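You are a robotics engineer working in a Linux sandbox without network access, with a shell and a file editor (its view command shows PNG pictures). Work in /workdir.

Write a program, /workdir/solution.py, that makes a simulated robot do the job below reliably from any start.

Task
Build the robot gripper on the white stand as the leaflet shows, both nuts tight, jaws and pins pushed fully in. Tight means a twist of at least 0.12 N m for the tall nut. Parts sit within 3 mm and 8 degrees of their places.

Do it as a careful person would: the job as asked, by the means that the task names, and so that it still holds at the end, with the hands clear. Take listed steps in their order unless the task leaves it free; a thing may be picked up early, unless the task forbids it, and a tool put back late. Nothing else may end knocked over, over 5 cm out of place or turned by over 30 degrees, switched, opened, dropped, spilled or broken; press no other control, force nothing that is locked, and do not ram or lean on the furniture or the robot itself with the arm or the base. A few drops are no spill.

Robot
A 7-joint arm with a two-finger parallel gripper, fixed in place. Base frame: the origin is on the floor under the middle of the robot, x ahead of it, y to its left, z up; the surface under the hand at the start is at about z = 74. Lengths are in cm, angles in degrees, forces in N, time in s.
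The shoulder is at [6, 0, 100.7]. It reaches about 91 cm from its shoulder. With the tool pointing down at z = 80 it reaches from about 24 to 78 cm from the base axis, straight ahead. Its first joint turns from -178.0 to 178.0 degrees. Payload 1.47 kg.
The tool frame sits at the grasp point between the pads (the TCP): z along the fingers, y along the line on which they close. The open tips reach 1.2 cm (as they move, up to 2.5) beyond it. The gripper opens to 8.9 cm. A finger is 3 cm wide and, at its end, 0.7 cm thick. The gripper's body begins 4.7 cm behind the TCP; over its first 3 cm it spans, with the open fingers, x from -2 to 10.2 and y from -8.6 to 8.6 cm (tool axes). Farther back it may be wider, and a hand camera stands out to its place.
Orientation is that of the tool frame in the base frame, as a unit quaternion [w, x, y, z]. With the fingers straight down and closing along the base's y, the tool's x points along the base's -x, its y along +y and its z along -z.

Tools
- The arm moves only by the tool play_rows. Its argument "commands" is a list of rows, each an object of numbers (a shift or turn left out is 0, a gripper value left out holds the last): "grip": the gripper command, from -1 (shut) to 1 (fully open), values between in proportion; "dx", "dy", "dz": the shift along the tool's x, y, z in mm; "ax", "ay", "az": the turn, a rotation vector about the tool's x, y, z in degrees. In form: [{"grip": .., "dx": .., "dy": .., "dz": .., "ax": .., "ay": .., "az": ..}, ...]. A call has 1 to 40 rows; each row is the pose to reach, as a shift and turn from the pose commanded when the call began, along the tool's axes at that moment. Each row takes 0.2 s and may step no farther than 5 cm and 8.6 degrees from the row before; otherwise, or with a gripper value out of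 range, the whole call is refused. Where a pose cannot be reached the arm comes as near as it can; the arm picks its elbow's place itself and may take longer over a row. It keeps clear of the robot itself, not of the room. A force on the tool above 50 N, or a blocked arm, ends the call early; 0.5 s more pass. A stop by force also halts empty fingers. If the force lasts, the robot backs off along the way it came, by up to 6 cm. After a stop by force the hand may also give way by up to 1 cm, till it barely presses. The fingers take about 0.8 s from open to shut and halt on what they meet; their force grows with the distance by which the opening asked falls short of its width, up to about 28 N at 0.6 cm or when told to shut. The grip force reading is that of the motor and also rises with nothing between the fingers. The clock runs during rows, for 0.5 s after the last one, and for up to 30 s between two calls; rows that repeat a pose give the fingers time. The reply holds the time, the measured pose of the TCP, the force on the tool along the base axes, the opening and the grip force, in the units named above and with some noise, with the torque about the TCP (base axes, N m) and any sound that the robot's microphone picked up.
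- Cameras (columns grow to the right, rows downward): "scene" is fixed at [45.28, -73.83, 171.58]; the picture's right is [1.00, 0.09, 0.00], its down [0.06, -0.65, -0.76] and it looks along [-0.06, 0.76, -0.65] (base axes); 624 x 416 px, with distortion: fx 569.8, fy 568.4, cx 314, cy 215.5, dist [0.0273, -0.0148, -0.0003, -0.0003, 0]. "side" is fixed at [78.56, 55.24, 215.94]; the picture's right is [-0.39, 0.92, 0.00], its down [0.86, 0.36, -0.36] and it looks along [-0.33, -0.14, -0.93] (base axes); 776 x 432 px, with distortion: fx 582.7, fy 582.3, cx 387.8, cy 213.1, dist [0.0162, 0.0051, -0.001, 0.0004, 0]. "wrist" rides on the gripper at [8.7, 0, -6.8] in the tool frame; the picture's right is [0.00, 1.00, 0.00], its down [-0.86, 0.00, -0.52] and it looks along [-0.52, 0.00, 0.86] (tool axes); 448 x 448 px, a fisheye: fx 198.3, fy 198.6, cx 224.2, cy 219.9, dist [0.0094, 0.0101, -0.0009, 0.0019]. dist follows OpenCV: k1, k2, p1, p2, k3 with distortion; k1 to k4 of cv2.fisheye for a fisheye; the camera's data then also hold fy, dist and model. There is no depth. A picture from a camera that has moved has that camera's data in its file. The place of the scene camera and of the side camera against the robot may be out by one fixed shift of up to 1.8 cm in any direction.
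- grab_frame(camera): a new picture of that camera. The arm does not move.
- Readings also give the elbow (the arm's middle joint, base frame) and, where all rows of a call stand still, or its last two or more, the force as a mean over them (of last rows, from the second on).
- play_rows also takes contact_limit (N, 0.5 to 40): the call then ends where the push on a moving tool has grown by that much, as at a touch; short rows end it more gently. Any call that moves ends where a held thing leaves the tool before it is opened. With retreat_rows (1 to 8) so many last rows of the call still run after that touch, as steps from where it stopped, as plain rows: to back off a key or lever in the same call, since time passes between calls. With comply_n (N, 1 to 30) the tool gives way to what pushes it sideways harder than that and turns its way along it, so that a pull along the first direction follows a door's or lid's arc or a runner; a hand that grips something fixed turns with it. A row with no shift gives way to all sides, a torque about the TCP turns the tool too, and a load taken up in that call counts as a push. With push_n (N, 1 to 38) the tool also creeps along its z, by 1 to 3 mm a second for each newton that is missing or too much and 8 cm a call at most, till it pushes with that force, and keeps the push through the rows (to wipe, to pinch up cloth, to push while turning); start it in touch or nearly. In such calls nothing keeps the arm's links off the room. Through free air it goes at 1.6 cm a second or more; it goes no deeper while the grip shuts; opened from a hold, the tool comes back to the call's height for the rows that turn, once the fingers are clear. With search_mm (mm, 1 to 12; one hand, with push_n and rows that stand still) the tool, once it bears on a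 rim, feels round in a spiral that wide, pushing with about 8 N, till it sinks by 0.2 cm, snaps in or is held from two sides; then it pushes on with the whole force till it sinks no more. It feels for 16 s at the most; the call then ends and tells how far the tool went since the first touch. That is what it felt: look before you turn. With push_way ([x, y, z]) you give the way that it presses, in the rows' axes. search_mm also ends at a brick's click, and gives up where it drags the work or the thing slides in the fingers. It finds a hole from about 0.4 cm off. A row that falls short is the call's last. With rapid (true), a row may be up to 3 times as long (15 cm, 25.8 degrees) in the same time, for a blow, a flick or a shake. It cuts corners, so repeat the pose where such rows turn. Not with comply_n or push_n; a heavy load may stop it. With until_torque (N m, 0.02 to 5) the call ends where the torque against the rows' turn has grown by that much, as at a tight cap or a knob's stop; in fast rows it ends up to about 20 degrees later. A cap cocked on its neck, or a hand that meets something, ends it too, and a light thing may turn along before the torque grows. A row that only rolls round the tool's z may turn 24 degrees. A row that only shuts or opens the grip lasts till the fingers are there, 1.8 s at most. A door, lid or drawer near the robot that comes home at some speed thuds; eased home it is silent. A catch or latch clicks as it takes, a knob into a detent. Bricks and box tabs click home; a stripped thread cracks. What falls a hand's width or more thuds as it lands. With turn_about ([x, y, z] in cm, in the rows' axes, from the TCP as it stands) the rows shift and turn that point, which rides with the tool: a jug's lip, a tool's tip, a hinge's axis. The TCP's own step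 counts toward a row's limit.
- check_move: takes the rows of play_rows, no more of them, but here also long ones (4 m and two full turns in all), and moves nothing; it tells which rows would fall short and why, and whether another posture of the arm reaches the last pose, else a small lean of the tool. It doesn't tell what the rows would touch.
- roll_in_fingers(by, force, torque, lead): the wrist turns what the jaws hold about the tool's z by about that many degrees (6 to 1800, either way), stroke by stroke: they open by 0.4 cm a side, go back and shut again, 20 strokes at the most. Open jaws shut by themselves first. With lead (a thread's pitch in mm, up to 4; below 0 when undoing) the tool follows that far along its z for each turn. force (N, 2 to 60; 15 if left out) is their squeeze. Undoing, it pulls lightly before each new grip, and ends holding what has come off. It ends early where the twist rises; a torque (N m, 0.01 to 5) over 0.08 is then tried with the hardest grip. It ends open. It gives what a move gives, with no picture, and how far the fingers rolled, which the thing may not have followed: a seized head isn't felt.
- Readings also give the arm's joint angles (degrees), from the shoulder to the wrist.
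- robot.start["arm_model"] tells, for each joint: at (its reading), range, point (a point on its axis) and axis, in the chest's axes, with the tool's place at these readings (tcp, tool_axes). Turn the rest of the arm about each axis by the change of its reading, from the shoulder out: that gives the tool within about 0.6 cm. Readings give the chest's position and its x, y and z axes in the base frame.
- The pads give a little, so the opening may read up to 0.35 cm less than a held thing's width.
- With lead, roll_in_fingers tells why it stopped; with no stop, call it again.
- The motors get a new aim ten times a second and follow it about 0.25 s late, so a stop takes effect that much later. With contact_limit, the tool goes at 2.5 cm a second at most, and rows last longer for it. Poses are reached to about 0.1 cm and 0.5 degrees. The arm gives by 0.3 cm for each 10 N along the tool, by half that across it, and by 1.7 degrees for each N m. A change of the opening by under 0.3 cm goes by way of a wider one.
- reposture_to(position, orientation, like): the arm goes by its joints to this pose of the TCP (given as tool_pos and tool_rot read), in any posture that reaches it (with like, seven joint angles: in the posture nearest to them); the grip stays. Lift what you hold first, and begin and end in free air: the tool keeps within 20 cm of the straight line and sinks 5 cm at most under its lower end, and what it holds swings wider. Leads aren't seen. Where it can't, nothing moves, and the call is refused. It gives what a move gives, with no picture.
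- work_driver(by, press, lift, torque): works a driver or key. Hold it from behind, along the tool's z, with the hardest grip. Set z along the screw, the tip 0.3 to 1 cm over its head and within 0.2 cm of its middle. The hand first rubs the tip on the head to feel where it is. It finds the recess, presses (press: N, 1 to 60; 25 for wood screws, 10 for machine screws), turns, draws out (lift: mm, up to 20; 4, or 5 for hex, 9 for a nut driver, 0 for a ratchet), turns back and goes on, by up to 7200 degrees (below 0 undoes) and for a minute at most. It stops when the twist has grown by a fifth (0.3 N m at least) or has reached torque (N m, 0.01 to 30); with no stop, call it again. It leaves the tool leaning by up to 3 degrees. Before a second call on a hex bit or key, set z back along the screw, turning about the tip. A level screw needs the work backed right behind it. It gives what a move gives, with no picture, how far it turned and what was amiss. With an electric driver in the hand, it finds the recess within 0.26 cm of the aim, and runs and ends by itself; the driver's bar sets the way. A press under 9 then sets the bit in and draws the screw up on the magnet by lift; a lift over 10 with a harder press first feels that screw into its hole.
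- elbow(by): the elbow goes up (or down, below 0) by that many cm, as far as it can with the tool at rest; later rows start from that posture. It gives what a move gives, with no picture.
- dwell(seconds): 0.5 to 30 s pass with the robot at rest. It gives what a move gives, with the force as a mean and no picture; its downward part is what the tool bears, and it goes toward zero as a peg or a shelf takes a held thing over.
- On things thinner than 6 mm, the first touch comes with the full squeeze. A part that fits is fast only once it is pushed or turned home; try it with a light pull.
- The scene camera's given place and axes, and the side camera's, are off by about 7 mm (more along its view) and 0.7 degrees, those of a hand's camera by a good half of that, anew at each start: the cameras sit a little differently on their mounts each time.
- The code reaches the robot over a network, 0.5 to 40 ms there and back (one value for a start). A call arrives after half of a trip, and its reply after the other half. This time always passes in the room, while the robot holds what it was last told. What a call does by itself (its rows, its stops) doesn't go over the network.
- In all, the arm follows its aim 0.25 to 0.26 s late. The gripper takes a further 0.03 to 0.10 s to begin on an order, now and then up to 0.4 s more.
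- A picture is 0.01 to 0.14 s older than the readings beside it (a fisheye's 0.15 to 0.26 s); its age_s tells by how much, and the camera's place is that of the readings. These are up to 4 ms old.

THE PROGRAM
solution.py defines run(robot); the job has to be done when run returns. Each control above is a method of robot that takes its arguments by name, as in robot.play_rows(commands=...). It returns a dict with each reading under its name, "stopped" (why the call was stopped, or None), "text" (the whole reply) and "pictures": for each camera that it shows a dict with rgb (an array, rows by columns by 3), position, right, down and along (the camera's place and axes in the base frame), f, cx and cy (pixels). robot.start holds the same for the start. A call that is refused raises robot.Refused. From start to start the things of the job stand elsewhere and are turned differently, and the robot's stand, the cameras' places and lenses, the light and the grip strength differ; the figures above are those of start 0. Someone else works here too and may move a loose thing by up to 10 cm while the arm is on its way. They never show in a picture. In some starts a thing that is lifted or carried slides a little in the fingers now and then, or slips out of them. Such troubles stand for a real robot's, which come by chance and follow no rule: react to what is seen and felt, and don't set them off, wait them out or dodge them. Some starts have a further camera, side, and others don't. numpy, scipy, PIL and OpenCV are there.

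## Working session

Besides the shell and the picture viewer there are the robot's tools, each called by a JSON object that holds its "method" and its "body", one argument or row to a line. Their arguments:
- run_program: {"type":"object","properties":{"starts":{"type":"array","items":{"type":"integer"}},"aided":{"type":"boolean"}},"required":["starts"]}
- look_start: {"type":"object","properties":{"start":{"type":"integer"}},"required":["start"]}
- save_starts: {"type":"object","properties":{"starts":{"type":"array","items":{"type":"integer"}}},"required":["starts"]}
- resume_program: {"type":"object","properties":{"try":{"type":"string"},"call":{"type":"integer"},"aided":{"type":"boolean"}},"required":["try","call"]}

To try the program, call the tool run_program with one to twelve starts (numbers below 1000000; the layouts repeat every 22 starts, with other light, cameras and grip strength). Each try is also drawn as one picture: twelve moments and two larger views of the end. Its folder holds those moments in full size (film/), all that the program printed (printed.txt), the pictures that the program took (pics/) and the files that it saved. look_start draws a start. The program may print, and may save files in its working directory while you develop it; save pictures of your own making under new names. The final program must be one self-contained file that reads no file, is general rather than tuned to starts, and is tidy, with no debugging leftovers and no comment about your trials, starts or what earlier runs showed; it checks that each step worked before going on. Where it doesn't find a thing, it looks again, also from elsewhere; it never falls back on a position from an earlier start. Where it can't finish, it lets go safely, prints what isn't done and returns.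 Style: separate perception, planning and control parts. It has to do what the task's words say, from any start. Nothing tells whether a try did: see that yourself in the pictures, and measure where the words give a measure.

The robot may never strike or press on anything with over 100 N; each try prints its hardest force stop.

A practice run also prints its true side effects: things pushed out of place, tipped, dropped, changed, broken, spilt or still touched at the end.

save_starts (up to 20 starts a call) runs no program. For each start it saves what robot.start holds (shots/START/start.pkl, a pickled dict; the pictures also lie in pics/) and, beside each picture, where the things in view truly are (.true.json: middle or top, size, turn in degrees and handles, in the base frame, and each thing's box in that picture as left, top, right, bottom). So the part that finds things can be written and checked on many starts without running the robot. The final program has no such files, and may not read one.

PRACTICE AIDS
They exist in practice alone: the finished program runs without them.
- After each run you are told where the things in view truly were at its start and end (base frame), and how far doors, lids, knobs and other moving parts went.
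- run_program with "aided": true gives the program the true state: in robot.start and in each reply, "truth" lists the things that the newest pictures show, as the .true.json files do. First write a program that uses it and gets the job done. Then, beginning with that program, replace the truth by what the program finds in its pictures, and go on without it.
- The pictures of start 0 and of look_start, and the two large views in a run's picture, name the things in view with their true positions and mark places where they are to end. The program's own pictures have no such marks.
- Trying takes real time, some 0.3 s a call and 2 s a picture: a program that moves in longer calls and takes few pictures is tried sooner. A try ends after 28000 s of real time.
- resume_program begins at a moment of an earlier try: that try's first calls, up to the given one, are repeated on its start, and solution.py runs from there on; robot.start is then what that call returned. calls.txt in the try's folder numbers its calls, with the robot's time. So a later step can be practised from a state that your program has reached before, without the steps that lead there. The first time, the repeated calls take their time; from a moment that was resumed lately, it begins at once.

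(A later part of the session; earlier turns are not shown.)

View /workdir/pics/v.png

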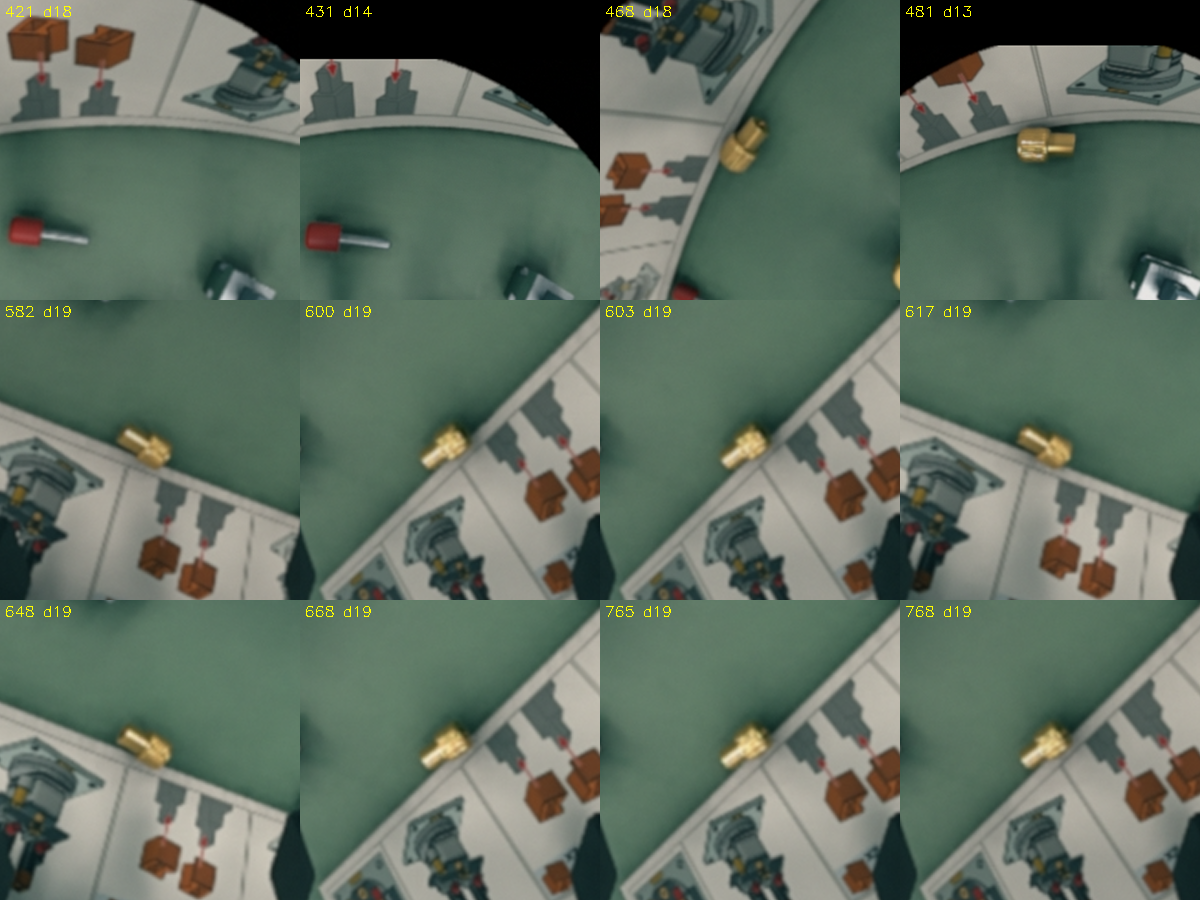

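```bash
cd /workdir; cat src/12_kinds.py src/31_grasps.py
```

```text
ROUND = 0


@dataclass(eq=False)
class Kind:
    """A kind of part."""
    name: str
    solid: Solid
    material: int      # the material that gives it away in a picture
    symmetry: int      # how many turns about its z look alike, or ROUND
    rests: tuple       # its directions that point up when it lies on a level surface, usual first
    count: int = 1
    reversible: bool = False      # whether it is the same upside down
    crispness: float = 1.0        # how plainly the solid's edges show on the real part
    steadiness: float = 0.0       # from what lean it safely falls back on its foot

    @cached_property
    def mark(self):
        """The middle of its telling material."""
        skin = self.solid.skin
        return skin[skin[:, 6] == self.material, :3].mean(0)

    def nearest_rest(self, up):
        """Of the directions that can point up, the nearest to a given one."""
        rests = self.rests
        if self.symmetry == ROUND:
            rests = [np.r_[unit(up[:2]) * np.hypot(*rest[:2]), rest[2]] for rest in rests]
        elif self.symmetry == 2:
            rests = [*rests, *(rest * (-1, -1, 1) for rest in rests)]
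        return max(rests, key=lambda rest: rest @ up)


KINDS = {kind.name: kind for kind in (
    Kind("gasket", GASKET, BLUE, 2, (Z,), reversible=True),
    Kind("pad", PAD, ORANGE, 1, (Z, X, -X, Y, -Y, -Z), 2),
    Kind("pin", PIN, RED, ROUND, (X, -Z, Z), 2),
    Kind("sensor", SENSOR, YELLOW, ROUND, (Z, X, -Z)),
    Kind("piston", PISTON, BRASS, ROUND, (Z, unit(X - 0.4 * Z)), steadiness=37),
    Kind("nut", NUT, BRASS, ROUND, (Z, X, -Z), 2),
    Kind("housing", HOUSING, METAL, 1, (Z, X, Y, -Y, -Z), steadiness=15),
    Kind("guide", GUIDE, SLATE, 2, (Z, -Z)),
    Kind("adapter", ADAPTER, BLACK, 2, (Z,), reversible=True),
    Kind("finger", FINGER, BLACK, 1, (Z, X, Y, -Y, unit(-X - 0.325 * Z)), 2, steadiness=11),
    Kind("spring", SPRING, BLACK, ROUND, (Z, X), reversible=True, crispness=0.8, steadiness=30),
    Kind("jaw", JAW, METAL, 2, (Z, X, Y), 2, crispness=0.87, steadiness=15))}
STAND_KIND = Kind("stand", STAND, METAL, 1, (Z,))


@dataclass(eq=False)
class Part:
    kind: Kind
    pose: np.ndarray = None      # None while it is held or has not been found
    last_seen: np.ndarray = None
    doubts: int = 0              # how often it has shown unclearly since it was last taken
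    misses: tuple = ()           # the poses of the tool in which taking it has failed since then

    def lose(self):
        self.last_seen, self.pose = self.middle, None

    @property
    def middle(self):
        return apply(self.pose, self.kind.solid.middle)


GROUND_CELL = 0.1
GROUND_CORNER = np.array([-60.0, -21.0])


@cache
def ground_map(shrink):
    """Heights of the table and what is fixed to it, in the stand's frame, with everything
    narrowed (or, below 0, widened) by so many cells."""
    heights = np.full((580, 1200), TABLE_IN_STAND, np.float32)
    tops = [rings[-1] for solid in (*MATS, *FIXTURES, STAND) for _, rings in solid.rings]
    for top in tops:
        cells = np.round((top[:, :2] - GROUND_CORNER) / GROUND_CELL).astype(np.int32)
        cv2.fillPoly(heights, [cells], float(top[0, 2]))
    kernel = np.ones((2 * abs(shrink) + 1,) * 2, np.uint8)
    return (cv2.erode if shrink > 0 else cv2.dilate)(heights, kernel)


@dataclass
class Scene:
    """What is known about the table: the poses of the stand, the leaflet and the parts."""
    stand: np.ndarray
    leaflet: np.ndarray = None
    parts: list = field(default_factory=lambda: [
        Part(kind) for kind in KINDS.values() for _ in range(kind.count)])
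    fitted: dict = field(default_factory=dict)     # the parts on the stand, by their steps' titles
    reserved: dict = field(default_factory=dict)   # solid and pose for each seat that may be filled

    def loose(self):
        return [part for part in self.parts
                if part.pose is not None and part not in self.fitted.values()]

    def things(self, *without):
        """Pairs of solid and pose, the flat and far ones first."""
        things = [(solid, self.stand) for solid in MATS]
        if self.leaflet is not None:
            things.append((LEAFLET, self.leaflet))
        things += [(solid, self.stand) for solid in (*FIXTURES, STAND)]
        return things + [(part.kind.solid, part.pose) for part in self.parts
                         if part.pose is not None and part not in without]

    def cloud(self, *without):
        """Points all over the stand, the fixtures and the parts, and round the mats."""
        points = [apply(pose, solid.points) for solid, pose in self.things(*without)
                  if solid not in (*MATS, LEAFLET)]
        return np.vstack([*points, apply(self.stand, MAT_RIMS)]).astype(np.float32)

    def ground(self, points, shrink=0):
        """The height of the fixed surface under each point."""
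        return self._heights(ground_map(shrink), points)

    def skyline(self, *without):
        """A function that gives the height of the topmost surface, parts included, at points."""
        heights = cv2.morphologyEx(self._relief(self.cloud(*without)), cv2.MORPH_CLOSE, np.ones((5, 5)))
        return partial(self._heights, np.maximum(heights, ground_map(0)))

    def canopy(self, margin):
        """The same with the leaflet, and with everything widened by a margin."""
        heights = self._relief(np.vstack([self.cloud(), apply(self.leaflet, LEAFLET.points)]))
        kernel = np.ones((2 * round(margin / GROUND_CELL) + 1,) * 2)
        return partial(self._heights, cv2.dilate(np.maximum(heights, ground_map(0)), kernel))

    def _relief(self, points):
        heights = np.full_like(ground_map(0), TABLE_IN_STAND)
        cells = np.round(self._cells(points)).astype(int).T[::-1]
        np.maximum.at(heights.ravel(), np.ravel_multi_index(cells, heights.shape, "clip"),
                      points[:, 2] - self.stand[2, 3])
        return heights

    def _cells(self, points):
        local = (points[..., :2] - self.stand[:2, 3]) @ self.stand[:2, :2]
        return (local - GROUND_CORNER) / GROUND_CELL

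    def _heights(self, heights, points):
        return look_up(heights, self._cells(points), cv2.INTER_NEAREST) + self.stand[2, 3]
PAD_HALF_WIDTH = 1.5


@dataclass
class Grip:
    """Two opposite faces of a part: the ends, along one axis, of a box in the part's frame."""
    axis: int
    low: tuple
    high: tuple
    cost: float = 0.0


def round_grip(diameter, bottom, top, cost=0.0):
    return Grip(1, (0, -diameter / 2, bottom), (0, diameter / 2, top), cost)


def end_grip(length, x, y, middle=0.0):
    return Grip(2, (middle - x, -y, 0), (middle + x, y, length), 3)


GRIPS = {
    "adapter": [Grip(0, (-2.8, -2.9, 0), (2.8, 2.9, 1.0)),
                Grip(1, (-1.5, -4.2, 0), (1.5, 4.2, 1.0), 3)],
    "gasket": [Grip(0, (-2.4, -3.3, 0), (2.4, 3.3, 0.2)),
               Grip(1, (-1.8, -3.9, 0), (1.8, 3.9, 0.2), 1.5)],
    "housing": [Grip(0, (-2.4, -3.3, 0), (2.4, 3.3, 3.6)),
                Grip(1, (-1.8, -3.9, 0), (1.8, 3.9, 3.6), 1), end_grip(3.6, 2.4, 3.9)],
    "sensor": [round_grip(1.48, 1.9, 4.15), round_grip(1.0, 0.1, 1.9, 3), end_grip(4.38, 0.3, 0.3)],
    "spring": [round_grip(3.0, 0, 1.55), end_grip(1.55, 1.1, 1.1)],
    "piston": [round_grip(1.18, 1.0, 3.25), round_grip(3.18, 0.15, 0.9, 2), end_grip(3.4, 0.3, 0.3)],
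    "guide": [Grip(1, (-4.3, -1.58, 0.6), (4.3, 1.58, 1.9)),
              Grip(1, (-1.8, -3.9, 0), (1.8, 3.9, 0.6), 1),
              Grip(1, (2.4, -1.58, 0), (5.6, 1.58, 0.6), 2),
              Grip(0, (-2.4, 1.6, 0), (2.4, 3.3, 0.6), 3)],
    "nut": [round_grip(1.6, 1.2, 2.52), end_grip(2.6, 0.4, 0.4)],
    "jaw": [Grip(1, (-1.7, -1.1, 1.35), (1.7, 1.1, 2.25)),
            Grip(0, (-1.7, -1.1, 0), (1.7, 1.1, 2.25), 1),
            *(Grip(axis, (-0.6, -0.6, 2.25), (0.6, 0.6, 3.8), 1) for axis in (0, 1)),
            end_grip(4.0, 0.45, 0.45)],
    "finger": [Grip(1, (-1.1, -1.05, 0), (0.2, 1.05, 4.6)),
               Grip(0, (-1.1, -1.05, 0), (1.1, 1.05, 2.6), 0.5), end_grip(6.3, 0.25, 0.55, -0.45)],
    "pin": [round_grip(1.38, 2.5, 3.95), round_grip(0.45, 0.15, 2.5, 3), end_grip(4.1, 0.2, 0.2)],
    "pad": [Grip(axis, (-1.2, -1.1, 0), (0.8, 1.1, 2.0), float(axis != 1)) for axis in range(3)]}


@lru_cache(maxsize=2)
def grasps(kind):
    """The ways to hold a part: tool poses in its frame, widths held and costs."""
    poses, widths, costs = map(np.concatenate, zip(*(
        grasps_by(kind.solid, grip, pitch) for grip in GRIPS[kind.name]
        for pitch in range(0, 1 if (kind.symmetry, grip.axis) == (ROUND, 2) else 360, 15))))
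    poses = np.vstack([poses, poses @ turn(180 * Z)]).astype(np.float32)
    return poses, np.tile(widths, 2), np.tile(costs - costs.min(), 2)


def grasps_by(solid, grip, pitch):
    """The grasps by one grip that come from one direction. A grasp is the cheaper, the farther
    the pads reach over the faces and the nearer they hold to the part's middle."""
    low, high = np.array(grip.low), np.array(grip.high)
    width, centre = (high - low)[grip.axis], (low + high) / 2
    base = frame(np.eye(3)[grip.axis], -X if grip.axis == 2 else -Z, centre) @ turn(pitch * Y)
    face = lattice(*(np.linspace(a, b, 1 + 14 * (b > a and i != grip.axis))
                     for i, (a, b) in enumerate(zip(low, high)))).reshape(-1, 3)
    x, _, z = apply(inverse(base), face).T
    depths = np.r_[np.arange(z.max(), z.min() + 0.15, -max(0.15, np.ptp(z) / 11)), z.max() + (0.3, 0.55)]
    offset, depth = lattice(np.arange(-6, 7) * 0.4, depths).reshape(-1, 2).T
    inside = np.minimum(PAD_HALF_WIDTH - np.abs(x - offset[:, None]), depth[:, None] - z)
    shares = (inside > 0.02) / np.maximum((inside > 0.02).sum(1, keepdims=True), 1)
    spread = np.sqrt(np.abs(shares @ (x * x + z * z) - (shares @ x) ** 2 - (shares @ z) ** 2))
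    bite = inside.max(1)
    costs = (grip.cost + 0.6 / np.clip(bite, 0.05, 1.3) + 0.2 / np.clip(spread, 0.02, 0.8)
             + 0.3 * np.abs(shares @ x) + 0.25 * np.abs(offset) + 0.1 * (depth - shares @ z))
    origins = offset[:, None] * X + (depth - tip_reach(width))[:, None] * Z
    good = (bite >= min(0.27, solid.high[2] - 0.01)) & (spread > 0.13)
    points = apply(inverse(base), solid.points[:700])
    points[:, 1] = np.abs(points[:, 1])
    points = points[(points[:, 1] > width / 2 + 0.05) | (points[:, 2] < origins[:, 2].max() - 4)]
    for gap in (width, min(width + 1.2, OPEN_GAP)):
        for box in hand_boxes(gap)[[0, 2, 6]]:
            good[good] = box_distance(points - origins[good, None], *box).min(1, initial=1) > 0.15
    return base @ shift(origins[good]), np.full(good.sum(), width), costs[good]


def equivalents(kind, pose):
    """The poses in which a part fills the same space. For a round part, the first has a level y."""
    if kind.symmetry == ROUND and abs(pose[2, 2]) < 0.9999:
        pose = frame(unit(np.cross(Z, pose[:3, 2])), pose[:3, 2], pose[:3, 3])
    return pose @ turn(np.linspace(0, 360, kind.symmetry or 24, endpoint=False)[:, None] * Z)


STEEPEST_LEAN = 62
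BACK_OFF = 3.5
LEAST_ROOM = 0.05


@dataclass
class Hold:
    """The hand at a part: the poses of both, the width held and the opening to come or go with."""
    part: np.ndarray
    tool: np.ndarray
    width: float
    opening: float
    cost: float


class Site:
    """A place where a part is taken or left, in any one of some poses. With the part the hand
    moves along a way (a vector that points away); without it, along its fingers."""

    def __init__(self, kinematics, obstacles, kind, poses, way=4 * Z, steepest=STEEPEST_LEAN,
                 choices=None, misses=()):
        self.kinematics, self.obstacles, self.poses, self.way = kinematics, obstacles, poses, way
        self.misses = misses
        self.grasps, self.widths, self.grasp_costs = choices or grasps(kind)
        self.holds = {}
        leans = np.degrees(np.arccos(np.clip(-self.grasps[:, :3, 2] @ poses[:, 2, :3].T, -1, 1)))
        self.costs = np.full(leans.shape, np.inf)
        for width in np.unique(self.widths):
            pairs = np.argwhere((leans <= steepest) & (self.widths == width)[:, None])
            for first in range(0, len(pairs), 2000):
                grasp, pose = pairs[first:first + 2000].T
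                self.costs[grasp, pose] = self._rough_costs(poses[pose] @ self.grasps[grasp], width)
        self.costs += (leans / 40) ** 2 + leans / 60

    def _rough_costs(self, tools, width):
        """What reach, the things under the fingertips and earlier misses add to the cost."""
        sides = width / 2 + np.array([0.1, 0.65])
        tips = lattice(np.linspace(-1.55, 1.55, 7), np.r_[sides, -sides], [tip_reach(width)])
        tips = apply(tools, tips.reshape(-1, 3))
        heights = (tips[..., 2] - self.obstacles.skyline(tips)).min(1)
        costs = np.where(heights > -0.03, 6 * np.maximum(0.2 - heights, 0), np.inf)
        costs[np.isfinite(costs)] += self.kinematics.postures(tools[np.isfinite(costs)])[1]
        for miss in self.misses:
            apart = inverse(miss) @ tools
            costs += 4 * apart[:, 1, 1] ** 4 * apart[:, 2, 2] ** 16 * np.exp(-(apart[:, :3, 3] ** 2).sum(1))
        return costs

    def hold(self, grasp):
        """A good hold with one of the grasps, or None if the hand has no room for it."""
        if grasp not in self.holds:
            holds = []
            for pose in np.argsort(self.costs[grasp]):
                least = min([hold.cost for hold in holds], default=np.inf)
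                if self.costs[grasp, pose] + 0.15 * len(holds) >= least:
                    break
                holds += filter(None, [self._fit_hand(grasp, pose)])
            self.holds[grasp] = min(holds, key=lambda hold: hold.cost, default=None)
        return self.holds[grasp]

    def is_open(self):
        """Whether the hand has room for any grasp."""
        return plan_transfer(self, self) is not None

    def _fit_hand(self, grasp, pose):
        tool, width = self.poses[pose] @ self.grasps[grasp], self.widths[grasp]
        shut = AMPLE_ROOM
        for share in np.linspace(0, 1, 3):
            shut = min(shut, self.obstacles.clearance(shift(share * self.way) @ tool, width))
            if shut < LEAST_ROOM:
                return None
        prices = []
        for opening in np.unique(np.minimum(width + np.array([0.5, 0.8, 1.3]), OPEN_GAP))[::-1]:
            room = min(shut, self.obstacles.clearance(tool, opening, BACK_OFF))
            if room >= LEAST_ROOM:
                prices.append((0.12 / room + 0.35 / (opening - width) - 0.56, opening))
            if room == shut:
                break
        if not prices:
            return None
        price, opening = min(prices)
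        behind = tool @ shift(-BACK_OFF * Z)
        ends = np.array([shift(self.way) @ tool, behind, raised(tool, TABLE_Z + 20)])
        if (np.isinf(self.kinematics.postures(ends)[1]).any()
                or any(self.obstacles.clearance(shift(up * Z) @ behind, opening) < LEAST_ROOM for up in (2, 5))):
            return None
        return Hold(self.poses[pose], tool, width, opening, self.costs[grasp, pose] + price)


@dataclass
class Transfer:
    take: Hold
    leave: Hold
    cost: float


def plan_transfer(source, target, limit=np.inf):
    """The cheapest way to bring a part from one site to another in one grasp, or None."""
    bounds = source.grasp_costs + source.costs.min(1) + target.costs.min(1)
    best, slack = None, 0.0
    for grasp in np.argsort(bounds)[:400]:
        if bounds[grasp] + slack >= limit:
            break
        if (take := source.hold(grasp)) and (leave := target.hold(grasp)):
            cost = source.grasp_costs[grasp] + take.cost + leave.cost
            slack += 0.05
            if cost < limit:
                best, limit = Transfer(take, leave, cost), cost
    return best


def free_spots(kinematics, scene, part, origin, count):
    """Level places with room all round, within easy reach and away from the table's edge, that
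    lie near a part's way from its origin to the stand."""
    spots = apply(scene.stand, lattice(np.arange(-40, 41, 1.5), np.arange(-10, 12, 1.5), [0]).reshape(-1, 3))
    patch = lattice(*[np.linspace(-1, 1, 15) * (part.kind.solid.reach + 0.7)] * 2, [0]).reshape(-1, 3)
    heights = scene.ground(spots[:, None] + rotate(scene.stand, patch), -2)
    spots[:, 2] = heights.max(1)
    spots = spots[np.ptp(heights, axis=1) < 0.05]
    room = np.min([solid.distance(apply(inverse(pose), spots + Z)) - 4 * (solid in (STAND, LEAFLET))
                   for solid, pose in scene.things(part) if solid not in MATS], axis=0)
    reach = np.linalg.norm((spots - kinematics.shoulder)[:, :2], axis=1)
    ways = np.linspace(origin, spots, 20) - scene.stand[:3, 3]
    past_stand = np.linalg.norm(ways[5:, :, :2], axis=-1).min(0) < 7
    carried = np.linalg.norm(spots - origin, axis=1) + np.linalg.norm(ways[-1], axis=1)
    merits = (np.minimum(room - part.kind.solid.reach, 4) - ((reach - 51) / 9) ** 2
              - 0.04 * carried - 1.5 * past_stand)
    for _ in range(count):
        spot = spots[merits.argmax()]
        merits[np.linalg.norm(spots - spot, axis=1) < 8] = -np.inf
        yield spot


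def settled(kind, pose, scene):
    """The pose in which a part comes to rest that is let go just over the ground."""
    points = apply(pose, kind.solid.points)
    righting = swing(rotate(pose, kind.nearest_rest(pose[2, :3])), Z)
    pose = turn_about(points[points[:, 2].argmin()], righting) @ pose
    points = apply(pose, kind.solid.points)
    return shift(0, 0, -(points[:, 2] - scene.ground(points)).min()) @ pose


def resting_poses(kind, rest, spot, stand):
    """Poses of a part that lies on a spot with one direction up, turned in all ways."""
    attitude = turn(swing(rest, Z)) @ shift(-kind.solid.middle)
    attitude = shift(0, 0, -apply(attitude, kind.solid.points)[:, 2].min()) @ attitude
    yaws = rotation_vector(stand)[2] + np.arange(0, 360, 30)
    poses = shift(spot) @ turn(yaws[:, None] * Z) @ attitude
    if abs(rest[2]) == 1:
        return poses
    spins = np.linspace(0, 360, kind.symmetry or 8, endpoint=False)
    return (poses[:, None] @ turn(spins[:, None] * Z)).reshape(-1, 4, 4)
```

```bash
cd /workdir; cat src/32_steps.py; cat dev/t7.py
```

```text
@dataclass(eq=False)
class Step:
    """One step of the leaflet: a part goes to its seat, which is given in the frame of the part
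    that an earlier step has fitted, or else in the stand's."""
    title: str
    kind: str
    seat: np.ndarray
    travel: float                  # from where the part may first touch to where it is let go
    support: str = None
    way: tuple = (0, 0, -1)        # the direction in which it goes in
    push: float = 8.0
    drop: float = 0.0              # how far from its seat it is let go
    rise: float = 0.0              # from how much higher it comes, to clear a ledge
    screwed: bool = False
    tail: tuple = None             # where to push a part that has to be fully in
    slant: float = 42              # from how far off the vertical the result is best seen

    def seat_in(self, scene):
        return self._base(scene) @ self.seat

    def way_in(self, scene):
        return rotate(self._base(scene), np.array(self.way, float))

    def stand_off(self, scene):
        """The vector from where the part is let go to where its way in begins."""
        return self.rise * Z - (self.travel + STAND_OFF) * self.way_in(scene)

    def misfit(self, part, scene):
        """How far a part is short of its seat, how far beside its way there, and how far turned."""
        seat, way = self.seat_in(scene), self.way_in(scene)
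        offset = apply(seat, part.kind.solid.middle) - part.middle
        return (offset @ way, np.linalg.norm(np.cross(offset, way)),
                attitude_difference(part.kind, part.pose, seat))

    def is_seated(self, part, scene):
        short, beside, turned = self.misfit(part, scene)
        return -0.3 < short < (0.7 if self.tail else 0.25) and beside < 0.3 and turned < 8

    def is_near(self, part, scene):
        """Whether a part is, or was when last seen, so near its seat that it may be in it."""
        if part.pose is not None:
            return self.has_begun(part, scene)
        return (part.last_seen is not None
                and np.linalg.norm((part.last_seen - self.seat_in(scene)[:3, 3])[:2]) < 5)

    def has_begun(self, part, scene):
        """Whether a part is on its way in."""
        short, beside, turned = self.misfit(part, scene)
        return -0.5 < short < self.travel + self.drop - 0.3 and beside < 0.4 and turned < 15

    def poses_on_way(self, scene):
        """The poses that the part goes through, from its seat outward."""
        shorts = np.arange(0, self.travel + self.drop + 0.2, 0.3)
        return shift(-shorts[:, None] * self.way_in(scene)) @ self.seat_in(scene)

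    def squared(self, pose, scene):
        """The seat, moved sideways as far as a measured pose is, and on the studs also turned so."""
        kind, seat = KINDS[self.kind], self.seat_in(scene)
        pose = min(equivalents(kind, pose), key=lambda pose: separation(pose, seat)[1])
        yaw = rotation_vector(pose @ inverse(seat)) * Z * (self.support is None)
        middle = apply(seat, kind.solid.middle)
        return (shift((apply(pose, kind.solid.middle) - middle) * (1, 1, 0))
                @ turn_about(middle, yaw) @ seat)

    def stack(self, scene):
        """The titles of this step and of the finished ones whose parts ride on its part."""
        return [self.title] + [title for step in STEPS
                               if step.support == self.title and step.title in scene.fitted
                               for title in step.stack(scene)]

    def slide(self, scene, inward):
        """Takes account of the fitted part having slid along its way, with what rides on it."""
        move = shift(inward * self.way_in(scene))
        for title in self.stack(scene):
            scene.fitted[title].pose = move @ scene.fitted[title].pose

    def _base(self, scene):
        return scene.fitted[self.support].pose if self.support else scene.stand


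HALF_TURN = turn(180 * Z)
JAW_SEAT, PIN_SEAT = shift(2.3, 0, 0.67), shift(0, 1.45, 0.85) @ turn(90 * X)
JAW_TAIL, PIN_TAIL = (1.7, 0, 1.95), (0, 0, 4.1)
STEPS = (
    Step("adapter plate", "adapter", shift(0, 0, 0), 6.95),
    Step("gasket", "gasket", shift(0, 0, 1.1), 5.15, push=0, drop=0.7),
    Step("housing", "housing", shift(0, 0, 1.31), 5.65),
    Step("sensor", "sensor", shift(BOSS) @ shift(0, 0, 0.45), 1.72, "housing"),
    Step("spring", "spring", shift(0, 0, 0.6), 0.7, "housing", push=0, drop=2.3, slant=18),
    Step("piston", "piston", shift(0, 0, 2.2), 1.4, "housing", push=4, slant=25),
    Step("jaw guide", "guide", shift(0, 0, 4.94), 2.0),
    Step("front nut", "nut", shift(STUDS[0]) @ shift(0, 0, 5.6), 0.7, drop=0.65, screwed=True),
    Step("back nut", "nut", shift(STUDS[1]) @ shift(0, 0, 5.6), 0.7, drop=0.65, screwed=True),
    Step("right jaw", "jaw", JAW_SEAT, 3.7, "jaw guide", (-1, 0, 0), 14, rise=0.6, tail=JAW_TAIL),
    Step("left jaw", "jaw", HALF_TURN @ JAW_SEAT, 3.7, "jaw guide", (1, 0, 0), 14, rise=0.6, tail=JAW_TAIL),
    Step("right finger", "finger", shift(0, 0, 2.25), 1.75, "right jaw", push=12),
    Step("left finger", "finger", shift(0, 0, 2.25), 1.75, "left jaw", push=12),
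    Step("right pin", "pin", PIN_SEAT, 2.5, "right finger", (0, 1, 0), 14, tail=PIN_TAIL),
    Step("left pin", "pin", HALF_TURN @ PIN_SEAT, 2.5, "left finger", (0, -1, 0), 14, tail=PIN_TAIL),
    Step("right pad", "pad", shift(-0.45, 0, 4.6), 1.7, "right finger", push=14),
    Step("left pad", "pad", shift(-0.45, 0, 4.6), 1.7, "left finger", push=14))

STAND_OFF = 2.0
EASY_COST = 4.5
REGRASP_COST = 2.0
RELEASE_HEIGHTS = (0, 0.4, 0.8)


def pushing_pose(kinematics, point, way):
    """The pose in which the edge of the shut fingers, moving along a level way, touches a point."""
    tool = frame(np.cross(Z, way), -Z, point - 1.55 * way + (tip_reach(0) - 0.4) * Z)
    tools = np.array([tool, tool @ HALF_TURN])
    return tools[kinematics.postures(tools)[1].argmin()]


@dataclass
class Move:
    """What to do next: a part's transfer, to its seat or only to a better place on the table."""
    part: Part
    transfer: Transfer
    final: bool = False


class Planner:
    """Chooses the moves that bring the parts to their seats."""

    def __init__(self, kinematics, scene):
        self.kinematics, self.scene = kinematics, scene

    def part_for(self, step):
        """The part to use for a step: of two alike, the one nearer to the seat."""
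        seat = step.seat_in(self.scene)[:3, 3]
        parts = [part for part in self.scene.parts
                 if part.kind.name == step.kind and part not in self.scene.fitted.values()]
        return min(parts, key=lambda part: -1 if part.pose is None else np.linalg.norm(part.middle - seat))

    def next_move(self, step, part):
        """The move that brings a step's part to its seat, or else one that prepares for that."""
        seat_pose = step.seat_in(self.scene)
        if step.has_begun(part, self.scene):
            transfer = plan_transfer(self._source(part), self._seat(step, part))
            return transfer and Move(part, self._without_turning(part, transfer), True)
        for other in self._in_the_way(part, part.pose, 5 * Z) + self._in_the_way(
                part, seat_pose, -(step.travel + step.drop + 1) * step.way_in(self.scene)):
            if transfer := self.set_aside(other):
                return Move(other, transfer)
        source, seat = self._source(part), self._seat(step, part)
        direct = plan_transfer(source, seat)
        if direct and direct.cost < EASY_COST:
            return Move(part, direct, True)
        if transfer := self._set_ready(part, source, seat, direct.cost if direct else np.inf):
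            return Move(part, transfer)
        if direct:
            return Move(part, direct, True)
        if transfer := self._tip_up(part, source, seat) or self._turn_over(part, source, seat):
            return Move(part, transfer)

        def nearness(other):
            return min(np.linalg.norm(other.middle - place) for place in (part.middle, seat_pose[:3, 3]))

        for other in sorted(self.scene.loose(), key=nearness):
            if other is not part and nearness(other) < 6 + other.kind.solid.reach:
                if transfer := self.set_aside(other):
                    return Move(other, transfer)
        transfers = list(islice(self._to_free_spots(part, source, part.kind.rests), 6))
        return Move(part, transfers[CHANCE.integers(len(transfers))]) if transfers else None

    def set_aside(self, part):
        """A transfer to a free spot that leaves the part as nearly upright as one grasp can."""
        return next(self._to_free_spots(part, self._source(part), part.kind.rests), None)

    def put_back(self, part, tool, in_hand, width):
        """A hold with which the part in the hand can be left on a free spot."""
        choices = inverse(in_hand)[None], np.array([width]), np.zeros(1)
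        places = self._free_poses(part, tool[:3, 3], (*part.kind.rests, -in_hand[2, :3]))
        holds = (self._site(part, shift(height * Z) @ poses, choices=choices).hold(0)
                 for poses, height in product(places, RELEASE_HEIGHTS))
        return next(filter(None, holds), None)

    def will_be_walled_in(self, part):
        """Whether a part lies so near the stand that the growing gripper will hinder its taking."""
        if np.linalg.norm((part.middle - self.scene.stand[:3, 3])[:2]) > 10 + part.kind.solid.reach:
            return False
        later = Scene(self.scene.stand, self.scene.leaflet, [part])
        planner = Planner(self.kinematics, later)
        now = planner.set_aside(part)
        last = max(index for index, step in enumerate(STEPS) if step.kind == part.kind.name)
        for step in STEPS[:last]:
            later.fitted[step.title] = Part(KINDS[step.kind], step.seat_in(later))
            later.parts.append(later.fitted[step.title])
        then = planner.set_aside(part)
        return now is not None and (then is None or then.cost > now.cost + 1)

    def _site(self, part, poses, **options):
        return Site(self.kinematics, Obstacles(self.scene, part), part.kind, poses, **options)

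    def _source(self, part):
        return self._site(part, equivalents(part.kind, part.pose), misses=part.misses)

    def _seat(self, step, part):
        way = step.way_in(self.scene)
        poses = equivalents(part.kind, shift(-step.drop * way) @ step.seat_in(self.scene))
        site = self._site(part, poses, way=step.stand_off(self.scene),
                          steepest=1 if step.screwed else STEEPEST_LEAN)
        if step.screwed:
            site.costs[np.abs(site.grasps[:, 0, 3]) > 0.01] = np.inf
        return site

    @staticmethod
    def _without_turning(part, transfer):
        """The transfer with the part taken from the same side as it is left."""
        leave = transfer.leave
        pose = shift(part.middle - apply(leave.part, part.kind.solid.middle)) @ leave.part
        return replace(transfer, take=replace(leave, part=pose, tool=pose @ inverse(leave.part) @ leave.tool))

    def _free_poses(self, part, origin, rests):
        spots = list(free_spots(self.kinematics, self.scene, part, origin, 3))
        return [resting_poses(part.kind, rest, spot, self.scene.stand)
                for rest, spot in product(rests, spots)]

    def _to_free_spots(self, part, source, rests, limit=np.inf):
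        """Transfers that leave a part on a free spot, each in a clearly different way."""
        for poses in self._free_poses(part, part.middle, rests) if source.is_open() else ():
            while len(poses) and (transfer := self._to_poses(part, source, poses, limit)):
                yield transfer
                poses = poses[[attitude_difference(part.kind, pose, transfer.leave.part) > 70
                               for pose in poses]]

    def _to_poses(self, part, source, poses, limit):
        """A transfer to one of some poses or, if that allows a much better grasp, to just over it."""
        best = None
        for height in RELEASE_HEIGHTS:
            best = plan_transfer(source, self._site(part, shift(height * Z) @ poses), limit) or best
            limit = min(limit, best.cost if best else np.inf) - 1.2
            if limit < 3:
                break
        return best

    def _after(self, part, transfer):
        return self._site(part, equivalents(part.kind, settled(part.kind, transfer.leave.part, self.scene)))

    def _set_ready(self, part, source, seat, limit=np.inf, lean=(0, 0, 0)):
        """A transfer to a free spot from where the part goes to its seat well under a cost limit."""
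        up = rotate(turn(lean), part.kind.rests[0])
        transfers = self._to_free_spots(part, source, [up], limit + 1)
        return next((transfer for transfer in islice(transfers, 6)
                     if plan_transfer(self._after(part, transfer), seat, limit - REGRASP_COST)), None)

    def _tip_up(self, part, source, seat):
        """The same where the hand cannot turn the part all the way: it is left to fall on its foot."""
        lean = part.kind.steadiness * unit(swing(Z, part.pose[2, :3]))
        return self._set_ready(part, source, seat, lean=lean) if part.kind.steadiness else None

    def _turn_over(self, part, source, seat):
        """A transfer to a free spot from where one more sets the part ready."""
        transfers = self._to_free_spots(part, source, part.kind.rests)
        return next((transfer for transfer in islice(transfers, 18 if seat.is_open() else 0)
                     if self._set_ready(part, self._after(part, transfer), seat)), None)

    def _in_the_way(self, part, pose, way):
        """The loose parts that this one would upset if it moved from a pose along a way."""
        points = apply(pose, part.kind.solid.points[:300]) + np.linspace(0.1, 1, 10)[:, None, None] * way
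        return [other for other in self.scene.loose() if other is not part
                and np.linalg.norm((other.middle - pose[:3, 3])[:2]) < 14
                and other.kind.solid.distance(apply(inverse(other.pose), points)).min() < -0.08]
"""planner stress test: a part lies anyhow anywhere; simulate moves"""
from rec import *
import sys,glob
rng=np.random.default_rng(int(sys.argv[1]));runs=sorted(glob.glob('/workdir/runs/015_start*'))
S={}
for d in runs:
    r=d.split('/')[-1]
    if os.path.exists(f'/tmp/st_{r}.pkl'):S[r]=pickle.load(open(f'/tmp/st_{r}.pkl','rb'));continue
    S[r]={}
    for n in inotes(r):
        if n['tag']=='STEP':S[r].setdefault(n['a'][0],(n['kin'],n['state']))
    pickle.dump(S[r],open(f'/tmp/st_{r}.pkl','wb'))
def desc(m):
    t=m.transfer
    return f"{'' if m.final else '*'}{m.part.kind.name[:3]} c{t.cost:.1f} w{t.take.width:.1f} l{angle_between(t.take.tool[:3,2],-Z):.0f}/{angle_between(t.leave.tool[:3,2],-Z):.0f}"
import lib_v1
def risk(K,sc,m,step):
    t=m.transfer;pose=m.part.pose;m.part.pose=None
    pts=np.vstack([hand_points(round(t.take.width),3.0),apply(inverse(t.take.tool)@t.take.part,m.part.kind.solid.points[:100])]);o=[]
    for f in(lib_v1.carrying_path,carrying_path):
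        P=f(K,sc,shift(1.8*Z)@t.take.tool,shift(step.stand_off(sc) if m.final else 1.8*Z)@t.leave.tool,pts)
        if P is None:o.append('-');continue
        fall=apply(P,pts)[...,2].min(1)-74;L=apply(inverse(sc.stand),P[:,:3,3]);ds=separation(P[:-1],P[1:])[0]
        o.append(f"{np.exp(-(L[1:,1]+20.5)/(1+.5*fall[1:]))@ds:.1f}")
    m.part.pose=pose
    return f"r{'>'.join(o)}"+('' if m.final else f" to{apply(inverse(sc.stand),t.leave.part[:3,3])[:2].round(0)}")
T0=time.time();cnt=0;steps=list(map(int,sys.argv[3].split(',')))
while time.time()-T0<float(sys.argv[2]):
    r=rng.choice(list(S));i=rng.choice(steps)
    if i not in S[r]:continue
    K,st=S[r][i];sc=scene_of(st);P=Planner(K,sc);step=STEPS[i];p=P.part_for(step);ri=rng.integers(len(p.kind.rests));rest=p.kind.rests[ri]
    if ri==0 and len(p.kind.rests)>1:continue
    xy=rng.uniform((-45,-17),(45,14)) if rng.random()<.5 else rng.uniform(-14,14,2)
    spot=apply(sc.stand,np.r_[xy,0.]);reach=np.linalg.norm((spot-K.shoulder)[:2])
    if reach>77:continue
    T=settled(p.kind,shift(spot)@turn(rng.uniform(0,360)*Z)@turn(swing(rest,Z))@shift(-p.kind.solid.middle),sc)
    pts=apply(T,p.kind.solid.points)
    if np.ptp(sc.skyline(p)(pts))>.05 or pts[:,2].min()>75.2 or (sc.skyline(p)(pts)>pts[:,2].min()+.1).any():continue
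    p.pose=T;out=[];t=time.time();cnt+=1;ok=False
    for k in range(6):
        m=P.next_move(step,p)
        if m is None:out.append('NONE');break
        out.append(desc(m)+' '+risk(K,sc,m,step))
        if m.final:ok=True;break
        m.part.pose=settled(m.part.kind,m.transfer.leave.part,sc)
    print('ok ' if ok else 'BAD',r[-2:],step.kind,rest.round(1),xy.round(0),round(reach),' | '.join(out),f'{time.time()-t:.0f}s',flush=True)
    if not ok:pickle.dump((r,i,T),open(f'/tmp/bad_{sys.argv[1]}_{cnt}.pkl','wb'))
```

```bash
cd /workdir; cat src/30_kinematics.py src/22_bench.py; grep -n "LEAFLET" -A3 src/11_shapes.py
```

```text
# ======================================================================================
# Planning
# ======================================================================================

class Kinematics:
    """The arm's geometry, and its posture with the elbow on top for any pose of the tool."""

    def __init__(self, start):
        model, chest = start["arm_model"], np.array(start["chest position"])
        self.first_joints, self.limits = np.array(model["at"]), np.array(model["range"])
        self.points, self.axes = model["point"] + chest, unit(model["axis"])
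        self.first_tool = frame(*unit(model["tool_axes"])[1:], model["tcp"] + chest)
        self.shoulder = self.points[1]
        upright = [link[0] for link in self._links(np.zeros((1, 7)))]
        elbow, wrist = (apply(upright[i], self.points[i]) for i in (3, 5))
        tool = upright[-1] @ self.first_tool
        self.upper_arm, self.forearm = (complex(z, x) for x, _, z in (elbow - self.shoulder,
                                                                      wrist - elbow))
        self.hand, self.hinge_in_tool = tool[:3, 3] - wrist, tool[1, :3]

    def _links(self, joints):
        link = np.eye(4)
        for point, axis, angles in zip(self.points, self.axes, (joints - self.first_joints).T):
            link = link @ turn_about(point, angles[:, None] * axis)
            yield link

    def tool_poses(self, joints):
        return list(self._links(joints))[-1] @ self.first_tool

    def bearing(self, points):
        """The angle about the vertical at which points lie from the shoulder."""
        x, y, _ = (points - self.shoulder).T
        return np.degrees(np.arctan2(y, x))

    def postures(self, poses):
        """The joint angles for each pose, and how awkward they are (infinite if out of reach)."""
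        def angle_about(axis, a, b):
            return np.arctan2(dot(np.cross(a, b), axis), dot(a, b))

        z = poses[..., :3, 2]
        flange = poses[..., :3, 3] - self.hand[2] * z - self.shoulder
        hinge = unit(np.cross(Z, flange))
        upper, lower = self.upper_arm, self.forearm
        for _ in range(6):
            wrist = flange - self.hand[0] * unit(np.cross(hinge, z))
            out = unit(wrist * (1, 1, 0))
            side = np.cross(Z, out)
            target = wrist[..., 2] + 1j * dot(wrist, out)
            stretch = (abs(target) ** 2 - abs(upper) ** 2 - abs(lower) ** 2) / abs(2 * upper * lower)
            bend = np.arccos(np.clip(stretch, -1, 1)) + np.angle(upper / lower)
            lean = np.angle(target / (upper + lower * np.exp(1j * bend)))
            along = np.cos(lean + bend)[..., None] * Z + np.sin(lean + bend)[..., None] * out
            wanted = unit(np.cross(along, z))
            miss = wanted * np.sign(dot(wanted, side))[..., None] - hinge
            hinge = unit(hinge + 0.8 * miss)
        joints = np.degrees([np.arctan2(out[..., 1], out[..., 0]), lean, 0 * lean, bend,
                             angle_about(along, side, hinge), angle_about(hinge, along, z),
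                             angle_about(z, hinge, poses[..., :3, :3] @ self.hinge_in_tool)])
        strain = (3 * np.maximum(stretch, 0) ** 10 + 0.5 * (joints[6] / 170) ** 4
                  + (joints[4] / 80) ** 4 + (np.maximum(25 - abs(joints[5]), 0) / 15) ** 2
                  + 1.5 * (joints[5] < 0))
        joints = np.moveaxis(joints, 0, -1)
        reached = (np.all((joints > self.limits[:, 0] + 4) & (joints < self.limits[:, 1] - 4), -1)
                   & (stretch < 0.98) & (dot(miss, miss) < 0.002))
        return joints, np.where(reached, strain, np.inf)


def box_distance(points, low, high):
    """The signed distance of points from a box."""
    outside = np.maximum(low - points, points - high)
    return np.linalg.norm(np.maximum(outside, 0), axis=-1) + np.minimum(outside.max(-1), 0)


@cache
def hand_points(gap, spacing):
    """Points all through the hand."""
    half = np.vstack([box_points(box, spacing) for box in hand_boxes(gap)])
    return np.unique(np.vstack([half, half * (1, -1, 1)]), axis=0)


FLIGHT_HEIGHT = TABLE_Z + 7.5
FLIGHT_MARGIN = 1.6
CARRY_MARGIN = 1.8
AMPLE_ROOM = 0.4
BODY_MARGINS = np.float32([0, 0, 0, 0.15, 0.2, 0.3, 0.3, 0.6, 0.6, 0.6, 1.0])[:, None]


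class Obstacles:
    """How far the hand keeps from the known things, leaving some parts out of account."""

    def __init__(self, scene, *without):
        self.scene, self.without = scene, without
        self.things = [thing for thing in scene.things(*without) if thing[0] not in MATS]
        self.things += scene.reserved.values()

    @cached_property
    def skyline(self):
        return self.scene.skyline(*self.without)

    @cached_property
    def _cubes(self):
        """Points on the things, the middles of the 1 cm cubes that hold them, and each point's cube."""
        cloud = self.scene.cloud(*self.without)
        cells = np.round(cloud)
        _, first, cubes = np.unique(cells @ (1e6, 1e3, 1), return_index=True, return_inverse=True)
        return cloud, cells[first], cubes

    def in_free_air(self, tools, points):
        """For each pose of the tool, whether these points of its frame are well clear of all."""
        points = apply(tools, points)
        free = points[..., 2].min(-1) > FLIGHT_HEIGHT
        for solid, pose in self.things:
            if apply(pose, solid.middle)[2] + solid.reach + FLIGHT_MARGIN > FLIGHT_HEIGHT:
                local = apply(inverse(pose), points[free])
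                distances = (solid.distance(local) - 1.5 if solid is LEAFLET
                             else box_distance(local, solid.low, solid.high))
                free[free] = distances.min(-1) > FLIGHT_MARGIN
        return free

    def clearance(self, tool, gap, sweep=0.0):
        """The hand's distance from the nearest thing, up to AMPLE_ROOM, as it moves back along
        its fingers by a sweep. The table counts for the hand's body only."""
        low, high = np.moveaxis(hand_boxes(gap)[:, :, None], 1, 0)
        low[..., 2] -= sweep
        to_tool = inverse(tool).astype(np.float32)

        def distances(points):
            local = apply(to_tool, points)
            local[:, 1] = np.abs(local[:, 1])
            return (box_distance(local, low, high) - BODY_MARGINS).min(0)

        cloud, middles, cubes = self._cubes
        near = np.linalg.norm(middles - apply(tool, -6 * Z), axis=1) < 14
        near[near] = distances(middles[near]) < AMPLE_ROOM + 0.87
        body = hand_points(OPEN_GAP, 3.0)
        body = apply(tool, body[body[:, 2] < -4.6])
        return min(distances(cloud[near[cubes]]).min(initial=AMPLE_ROOM),
                   body[:, 2].min() - TABLE_Z - 1.3,
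                   LEAFLET.blocks[0].distance(apply(inverse(self.scene.leaflet), body)).min() - 1.8)


def raised(pose, height):
    """The pose, lifted to a height if it lies below that."""
    return shift(0, 0, max(0, height - pose[2, 3])) @ pose


def joint_path_is_free(kinematics, obstacles, begin, end, points):
    count = 2 + int(np.abs((end - begin) * (1, 1, 1, 1, 0.5, 0.5, 0.2)).max() / 2)
    return obstacles.in_free_air(kinematics.tool_poses(np.linspace(begin, end, count)), points).all()


def joint_stops(kinematics, begin, end, stride):
    """Postures that split a swing of the joints into pieces in which the tool strays little and
    goes no farther than a stride."""
    places = kinematics.tool_poses(np.linspace(begin, end, 15))[:, :3, 3]
    strays = np.linalg.norm(places - np.linspace(places[0], places[-1], 15), axis=1)
    if (strays.max() < 15 and places[:, 2].min() > places[[0, -1], 2].min() - 3
            and np.linalg.norm(np.diff(places, axis=0), axis=1).sum() < stride):
        return [end]
    middle = (begin + end) / 2
    return joint_stops(kinematics, begin, middle, stride) + joint_stops(kinematics, middle, end, stride)


def flight_height(kinematics, obstacles, begin, end, points):
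    """The least height at which the joints can swing the tool from over one pose to over
    another, or None."""
    for height in min(begin[2, 3], end[2, 3]) + np.arange(0, 30, 1.5):
        joints, strain = kinematics.postures(np.array([raised(begin, height), raised(end, height)]))
        if np.isfinite(strain[1]) and joint_path_is_free(kinematics, obstacles, *joints, points):
            return height
    return None


def carrying_path(kinematics, scene, begin, end, points):
    """Poses from over one pose to over another that keep these points of the tool's frame just
    above the things, on a way where a fall would do the least harm; or None."""
    joints = kinematics.postures(np.array([begin, end]))[0]
    way = (end - begin)[:3, 3]
    count = 3 + int(max(np.linalg.norm(way) / 1.7, np.linalg.norm(np.diff(joints, axis=0)) / 6))
    shares = np.linspace(0, 1, count)
    swung = kinematics.tool_poses(np.linspace(*joints, count))
    swung[[0, -1]] = begin, end
    canopy = scene.canopy(CARRY_MARGIN - 0.3)
    floor = FLIGHT_HEIGHT if sum(part.pose is None for part in scene.parts) > 1 else TABLE_Z
    slope = 1.7 * np.maximum(np.abs(np.arange(count) - np.arange(count)[:, None]) - 1, 0)
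    best, least = None, np.inf
    for bow in (0, 0.12, -0.12, 0.25, -0.25, 0.4, -0.4):
        places = begin[:3, 3] + np.outer(shares, way) + np.outer(bow * np.sin(np.pi * shares), np.cross(Z, way))
        yaws = kinematics.bearing(places) - kinematics.bearing(swung[:, :3, 3])
        poses = shift(places) @ turn(np.outer(yaws, Z)) @ shift(-swung[:, :3, 3]) @ swung
        swept = apply(poses, points)
        lacking = (np.maximum(canopy(swept) + CARRY_MARGIN, floor) - swept[..., 2]).max(1)
        lacking[[0, -1]] = np.maximum(lacking[[0, -1]], 0)
        poses[:, 2, 3] = (places[:, 2] + lacking - slope).max(1)
        postures, strain = kinematics.postures(poses)
        falls = apply(poses, points)[..., 2].min(1) - TABLE_Z
        inland = apply(inverse(scene.stand), places)[:, 1] - TABLE_RIM[:, 1].min()
        hazards = 3 + falls + 2 * strain + 300 * np.exp(-inland / (1 + 0.5 * falls))
        cost = hazards[1:] @ (0.3 + separation(poses[:-1], poses[1:])[0])
        if cost < least and np.abs(np.diff(postures, axis=0)).max() < 25:
            best, least = poses, cost
    return best


DOWN = turn(180 * Y)


def waiting_pose(stand):
    """A pose high over the stand, clear of everything."""
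    return stand @ shift(0, -4, 25) @ turn(-90 * Z) @ DOWN


def survey_poses(kinematics, stand):
    """Poses in two rows high over the table, from which the hand's camera sees all of it."""
    columns = np.linspace(-38, 38, 5)
    poses = [stand @ shift(x, y, 20) @ turn(yaw * Z) @ DOWN
             for xs, y, yaw in ((columns, -5, 90), (columns[::-1], 6, -90)) for x in xs]
    for pose in poses:
        out = (pose[:3, 3] - kinematics.shoulder) * (1, 1, 0)
        pose = shift(unit(out) * np.clip(np.linalg.norm(out), 30, 66) - out) @ pose
        choices = pose @ turn(np.array([0, 25, -25])[:, None] * Z)
        yield choices[(kinematics.postures(choices)[1] + (0, 0.2, 0.2)).argmin()]


def viewpoints(kinematics, obstacles, target, slant=30, count=3, distance=16.5):
    """Poses of the tool from which its camera looks at a point from several sides, as nearly
    as may be at this distance and at this angle from the vertical. The sides differ each time."""
    outward = unit(np.cross(target - kinematics.shoulder, Z))
    yaw, lean, farther = lattice(np.arange(0, 360, 15), (0, 12, 24, 34), (0, 1.5, 3, 6, 10, 14)
                                 ).reshape(-1, 3, 1).transpose(1, 0, 2)
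    sight = apply(CAMERA_IN_TOOL, (distance + farther) * Z)
    poses = (shift(target) @ turn(lean * outward) @ turn(yaw * Z) @ DOWN @ turn((30 - slant) * Y)
             @ shift(-sight))
    joints, strain = kinematics.postures(poses)
    costs = strain + 0.02 * lean[:, 0] + 0.12 * farther[:, 0] + CHANCE.uniform(0, 0.05, len(poses))
    within = np.isfinite(costs)
    costs[within] += np.where(obstacles.in_free_air(shift(0, 0, -0.4) @ poses[within],
                                                    hand_points(OPEN_GAP, 4.0)), 0, np.inf)
    eyes = apply(poses, CAMERA_IN_TOOL[None, :3, 3])[:, 0] - target
    wanted = 1.7 * max(slant, 15) * np.sin(np.pi / max(count, 2))
    chosen = []
    while len(chosen) < count and np.isfinite(costs.min()):
        chosen.append(costs.argmin())
        costs += 6 * np.maximum(1 - angle_between(eyes, eyes[chosen[-1]]) / wanted, 0)
    return poses[sorted(chosen, key=lambda index: joints[index, 6])]
def find_stand_roughly(views):
    """The stand's pose, from the pattern that it makes with the grey mats on the green table.
    Returns it with the pattern's correlation."""
    cell = 0.8
    ground = lattice(np.arange(-110, 110, cell), np.arange(-110, 110, cell), [TABLE_Z + 0.8])[:, :, 0]
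    grey = np.zeros(ground.shape[:2], np.float32)
    seen = np.zeros_like(grey)
    for view in views:
        pixels = view.project(ground)
        green = np.log(look_up(view.rgb, pixels) + 8.0) @ (-0.5, 1, -0.5)
        grey += view.shows(pixels) * np.clip((0.12 - green) / 0.06, -1, 1)
        seen += view.shows(pixels)
    grey /= np.maximum(seen, 1)
    window = lattice(*[np.arange(-60, 61) * cell] * 2, [TABLE_IN_STAND + 0.4])[:, :, 0]
    best, best_pose = -np.inf, None
    for yaw in range(0, 360, 3):
        points = rotate(turn(-yaw * Z), window)
        inside = np.any([np.all((points > solid.low) & (points < solid.high), -1)
                         for solid in (STAND, *MATS)], axis=0)
        around = np.all(np.abs(points[..., :2] - (0, -1.5)) < (44, 16.5), -1)
        pattern = around * (inside - inside[around].mean())
        scores = cv2.filter2D(grey, -1, pattern / np.abs(pattern).sum(), borderType=cv2.BORDER_CONSTANT)
        scores[unit(ground[..., :2]) @ turn(yaw * Z)[:2, 1] < 0.2] = -1
        if scores.max() > best:
            x, y, _ = ground.reshape(-1, 3)[scores.argmax()]
            best, best_pose = scores.max(), shift(x, y, TABLE_Z - TABLE_IN_STAND) @ turn(yaw * Z)
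    return best_pose, best


def levelled(pose):
    return turn_about(pose[:3, 3], swing(pose[:3, 2], Z)) @ pose


def mat_grey(views, stand):
    """The colour that the mats have in these views."""
    points = apply(stand, np.vstack([mat.skin[mat.skin[:, 5] > 0.9, :3] for mat in MATS]))
    colours = []
    for view in views:
        pixels = view.project(points)
        colours.append(look_up(view.rgb, pixels)[view.shows(pixels) > 0])
    return np.median(colour_of(np.vstack(colours)), axis=0)


def find_leaflet(views, stand):
    """The leaflet's pose: where paper meets the green table in front of it and beside it."""
    half = LEAFLET.high[0]
    across = np.linspace(0.5 - half, half - 0.5, 15)
    sides = np.array([-1, 1])
    paper = rotate(LEAFLET_LEAN, np.vstack([
        lattice(across, [0], [0.7, 2.0]).reshape(-1, 3),
        lattice(sides * (half - 1), [0], np.arange(1, 9)).reshape(-1, 3)]))
    table = np.vstack([
        lattice(across, [-0.8, -2.0], [0]).reshape(-1, 3),
        rotate(LEAFLET_LEAN, lattice(sides * (half + 1), [0], np.arange(0, 4, 0.5)).reshape(-1, 3))])
    greens = [view.likeness(TABLE, np.full(view.usable.shape, PAPER)) for view in views]
    best = np.array([0.0, 22.0, 0.0])
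    for spread, steps in (((24, 12, 27), (17, 17, 13)), ((4, 2, 5), (11, 9, 11))):
        trials = best + lattice(*(np.linspace(-s, s, n) for s, n in zip(spread, steps))).reshape(-1, 3)
        poses = (stand @ shift(trials * (1, 1, 0) + TABLE_IN_STAND * Z) @ turn(trials * Z))
        scores = sum(look_up(green, view.project(apply(poses, table))).sum(1)
                     - look_up(green, view.project(apply(poses, paper))).sum(1)
                     for view, green in zip(views, greens))
        best, pose = trials[scores.argmax()], poses[scores.argmax()]
    return refine(LEAFLET, pose, views, (4, 3, 3, 2), LEVEL_ONLY)
25:LEAFLET_LEAN = turn(-28.3 * X)
26:LEAFLET = Solid(
27:    Block(PAPER, (42.9, 0.4), [0, 31.4], axes=LEAFLET_LEAN),
28-    Block(PAPER, (42.9, 16.5), [0, 0.4], at=(0, 8.4, 0)))
29-ADAPTER = Solid(
30-    Block(BLACK, (5.6, 8.4), [0, 1.05], 1.3),
```

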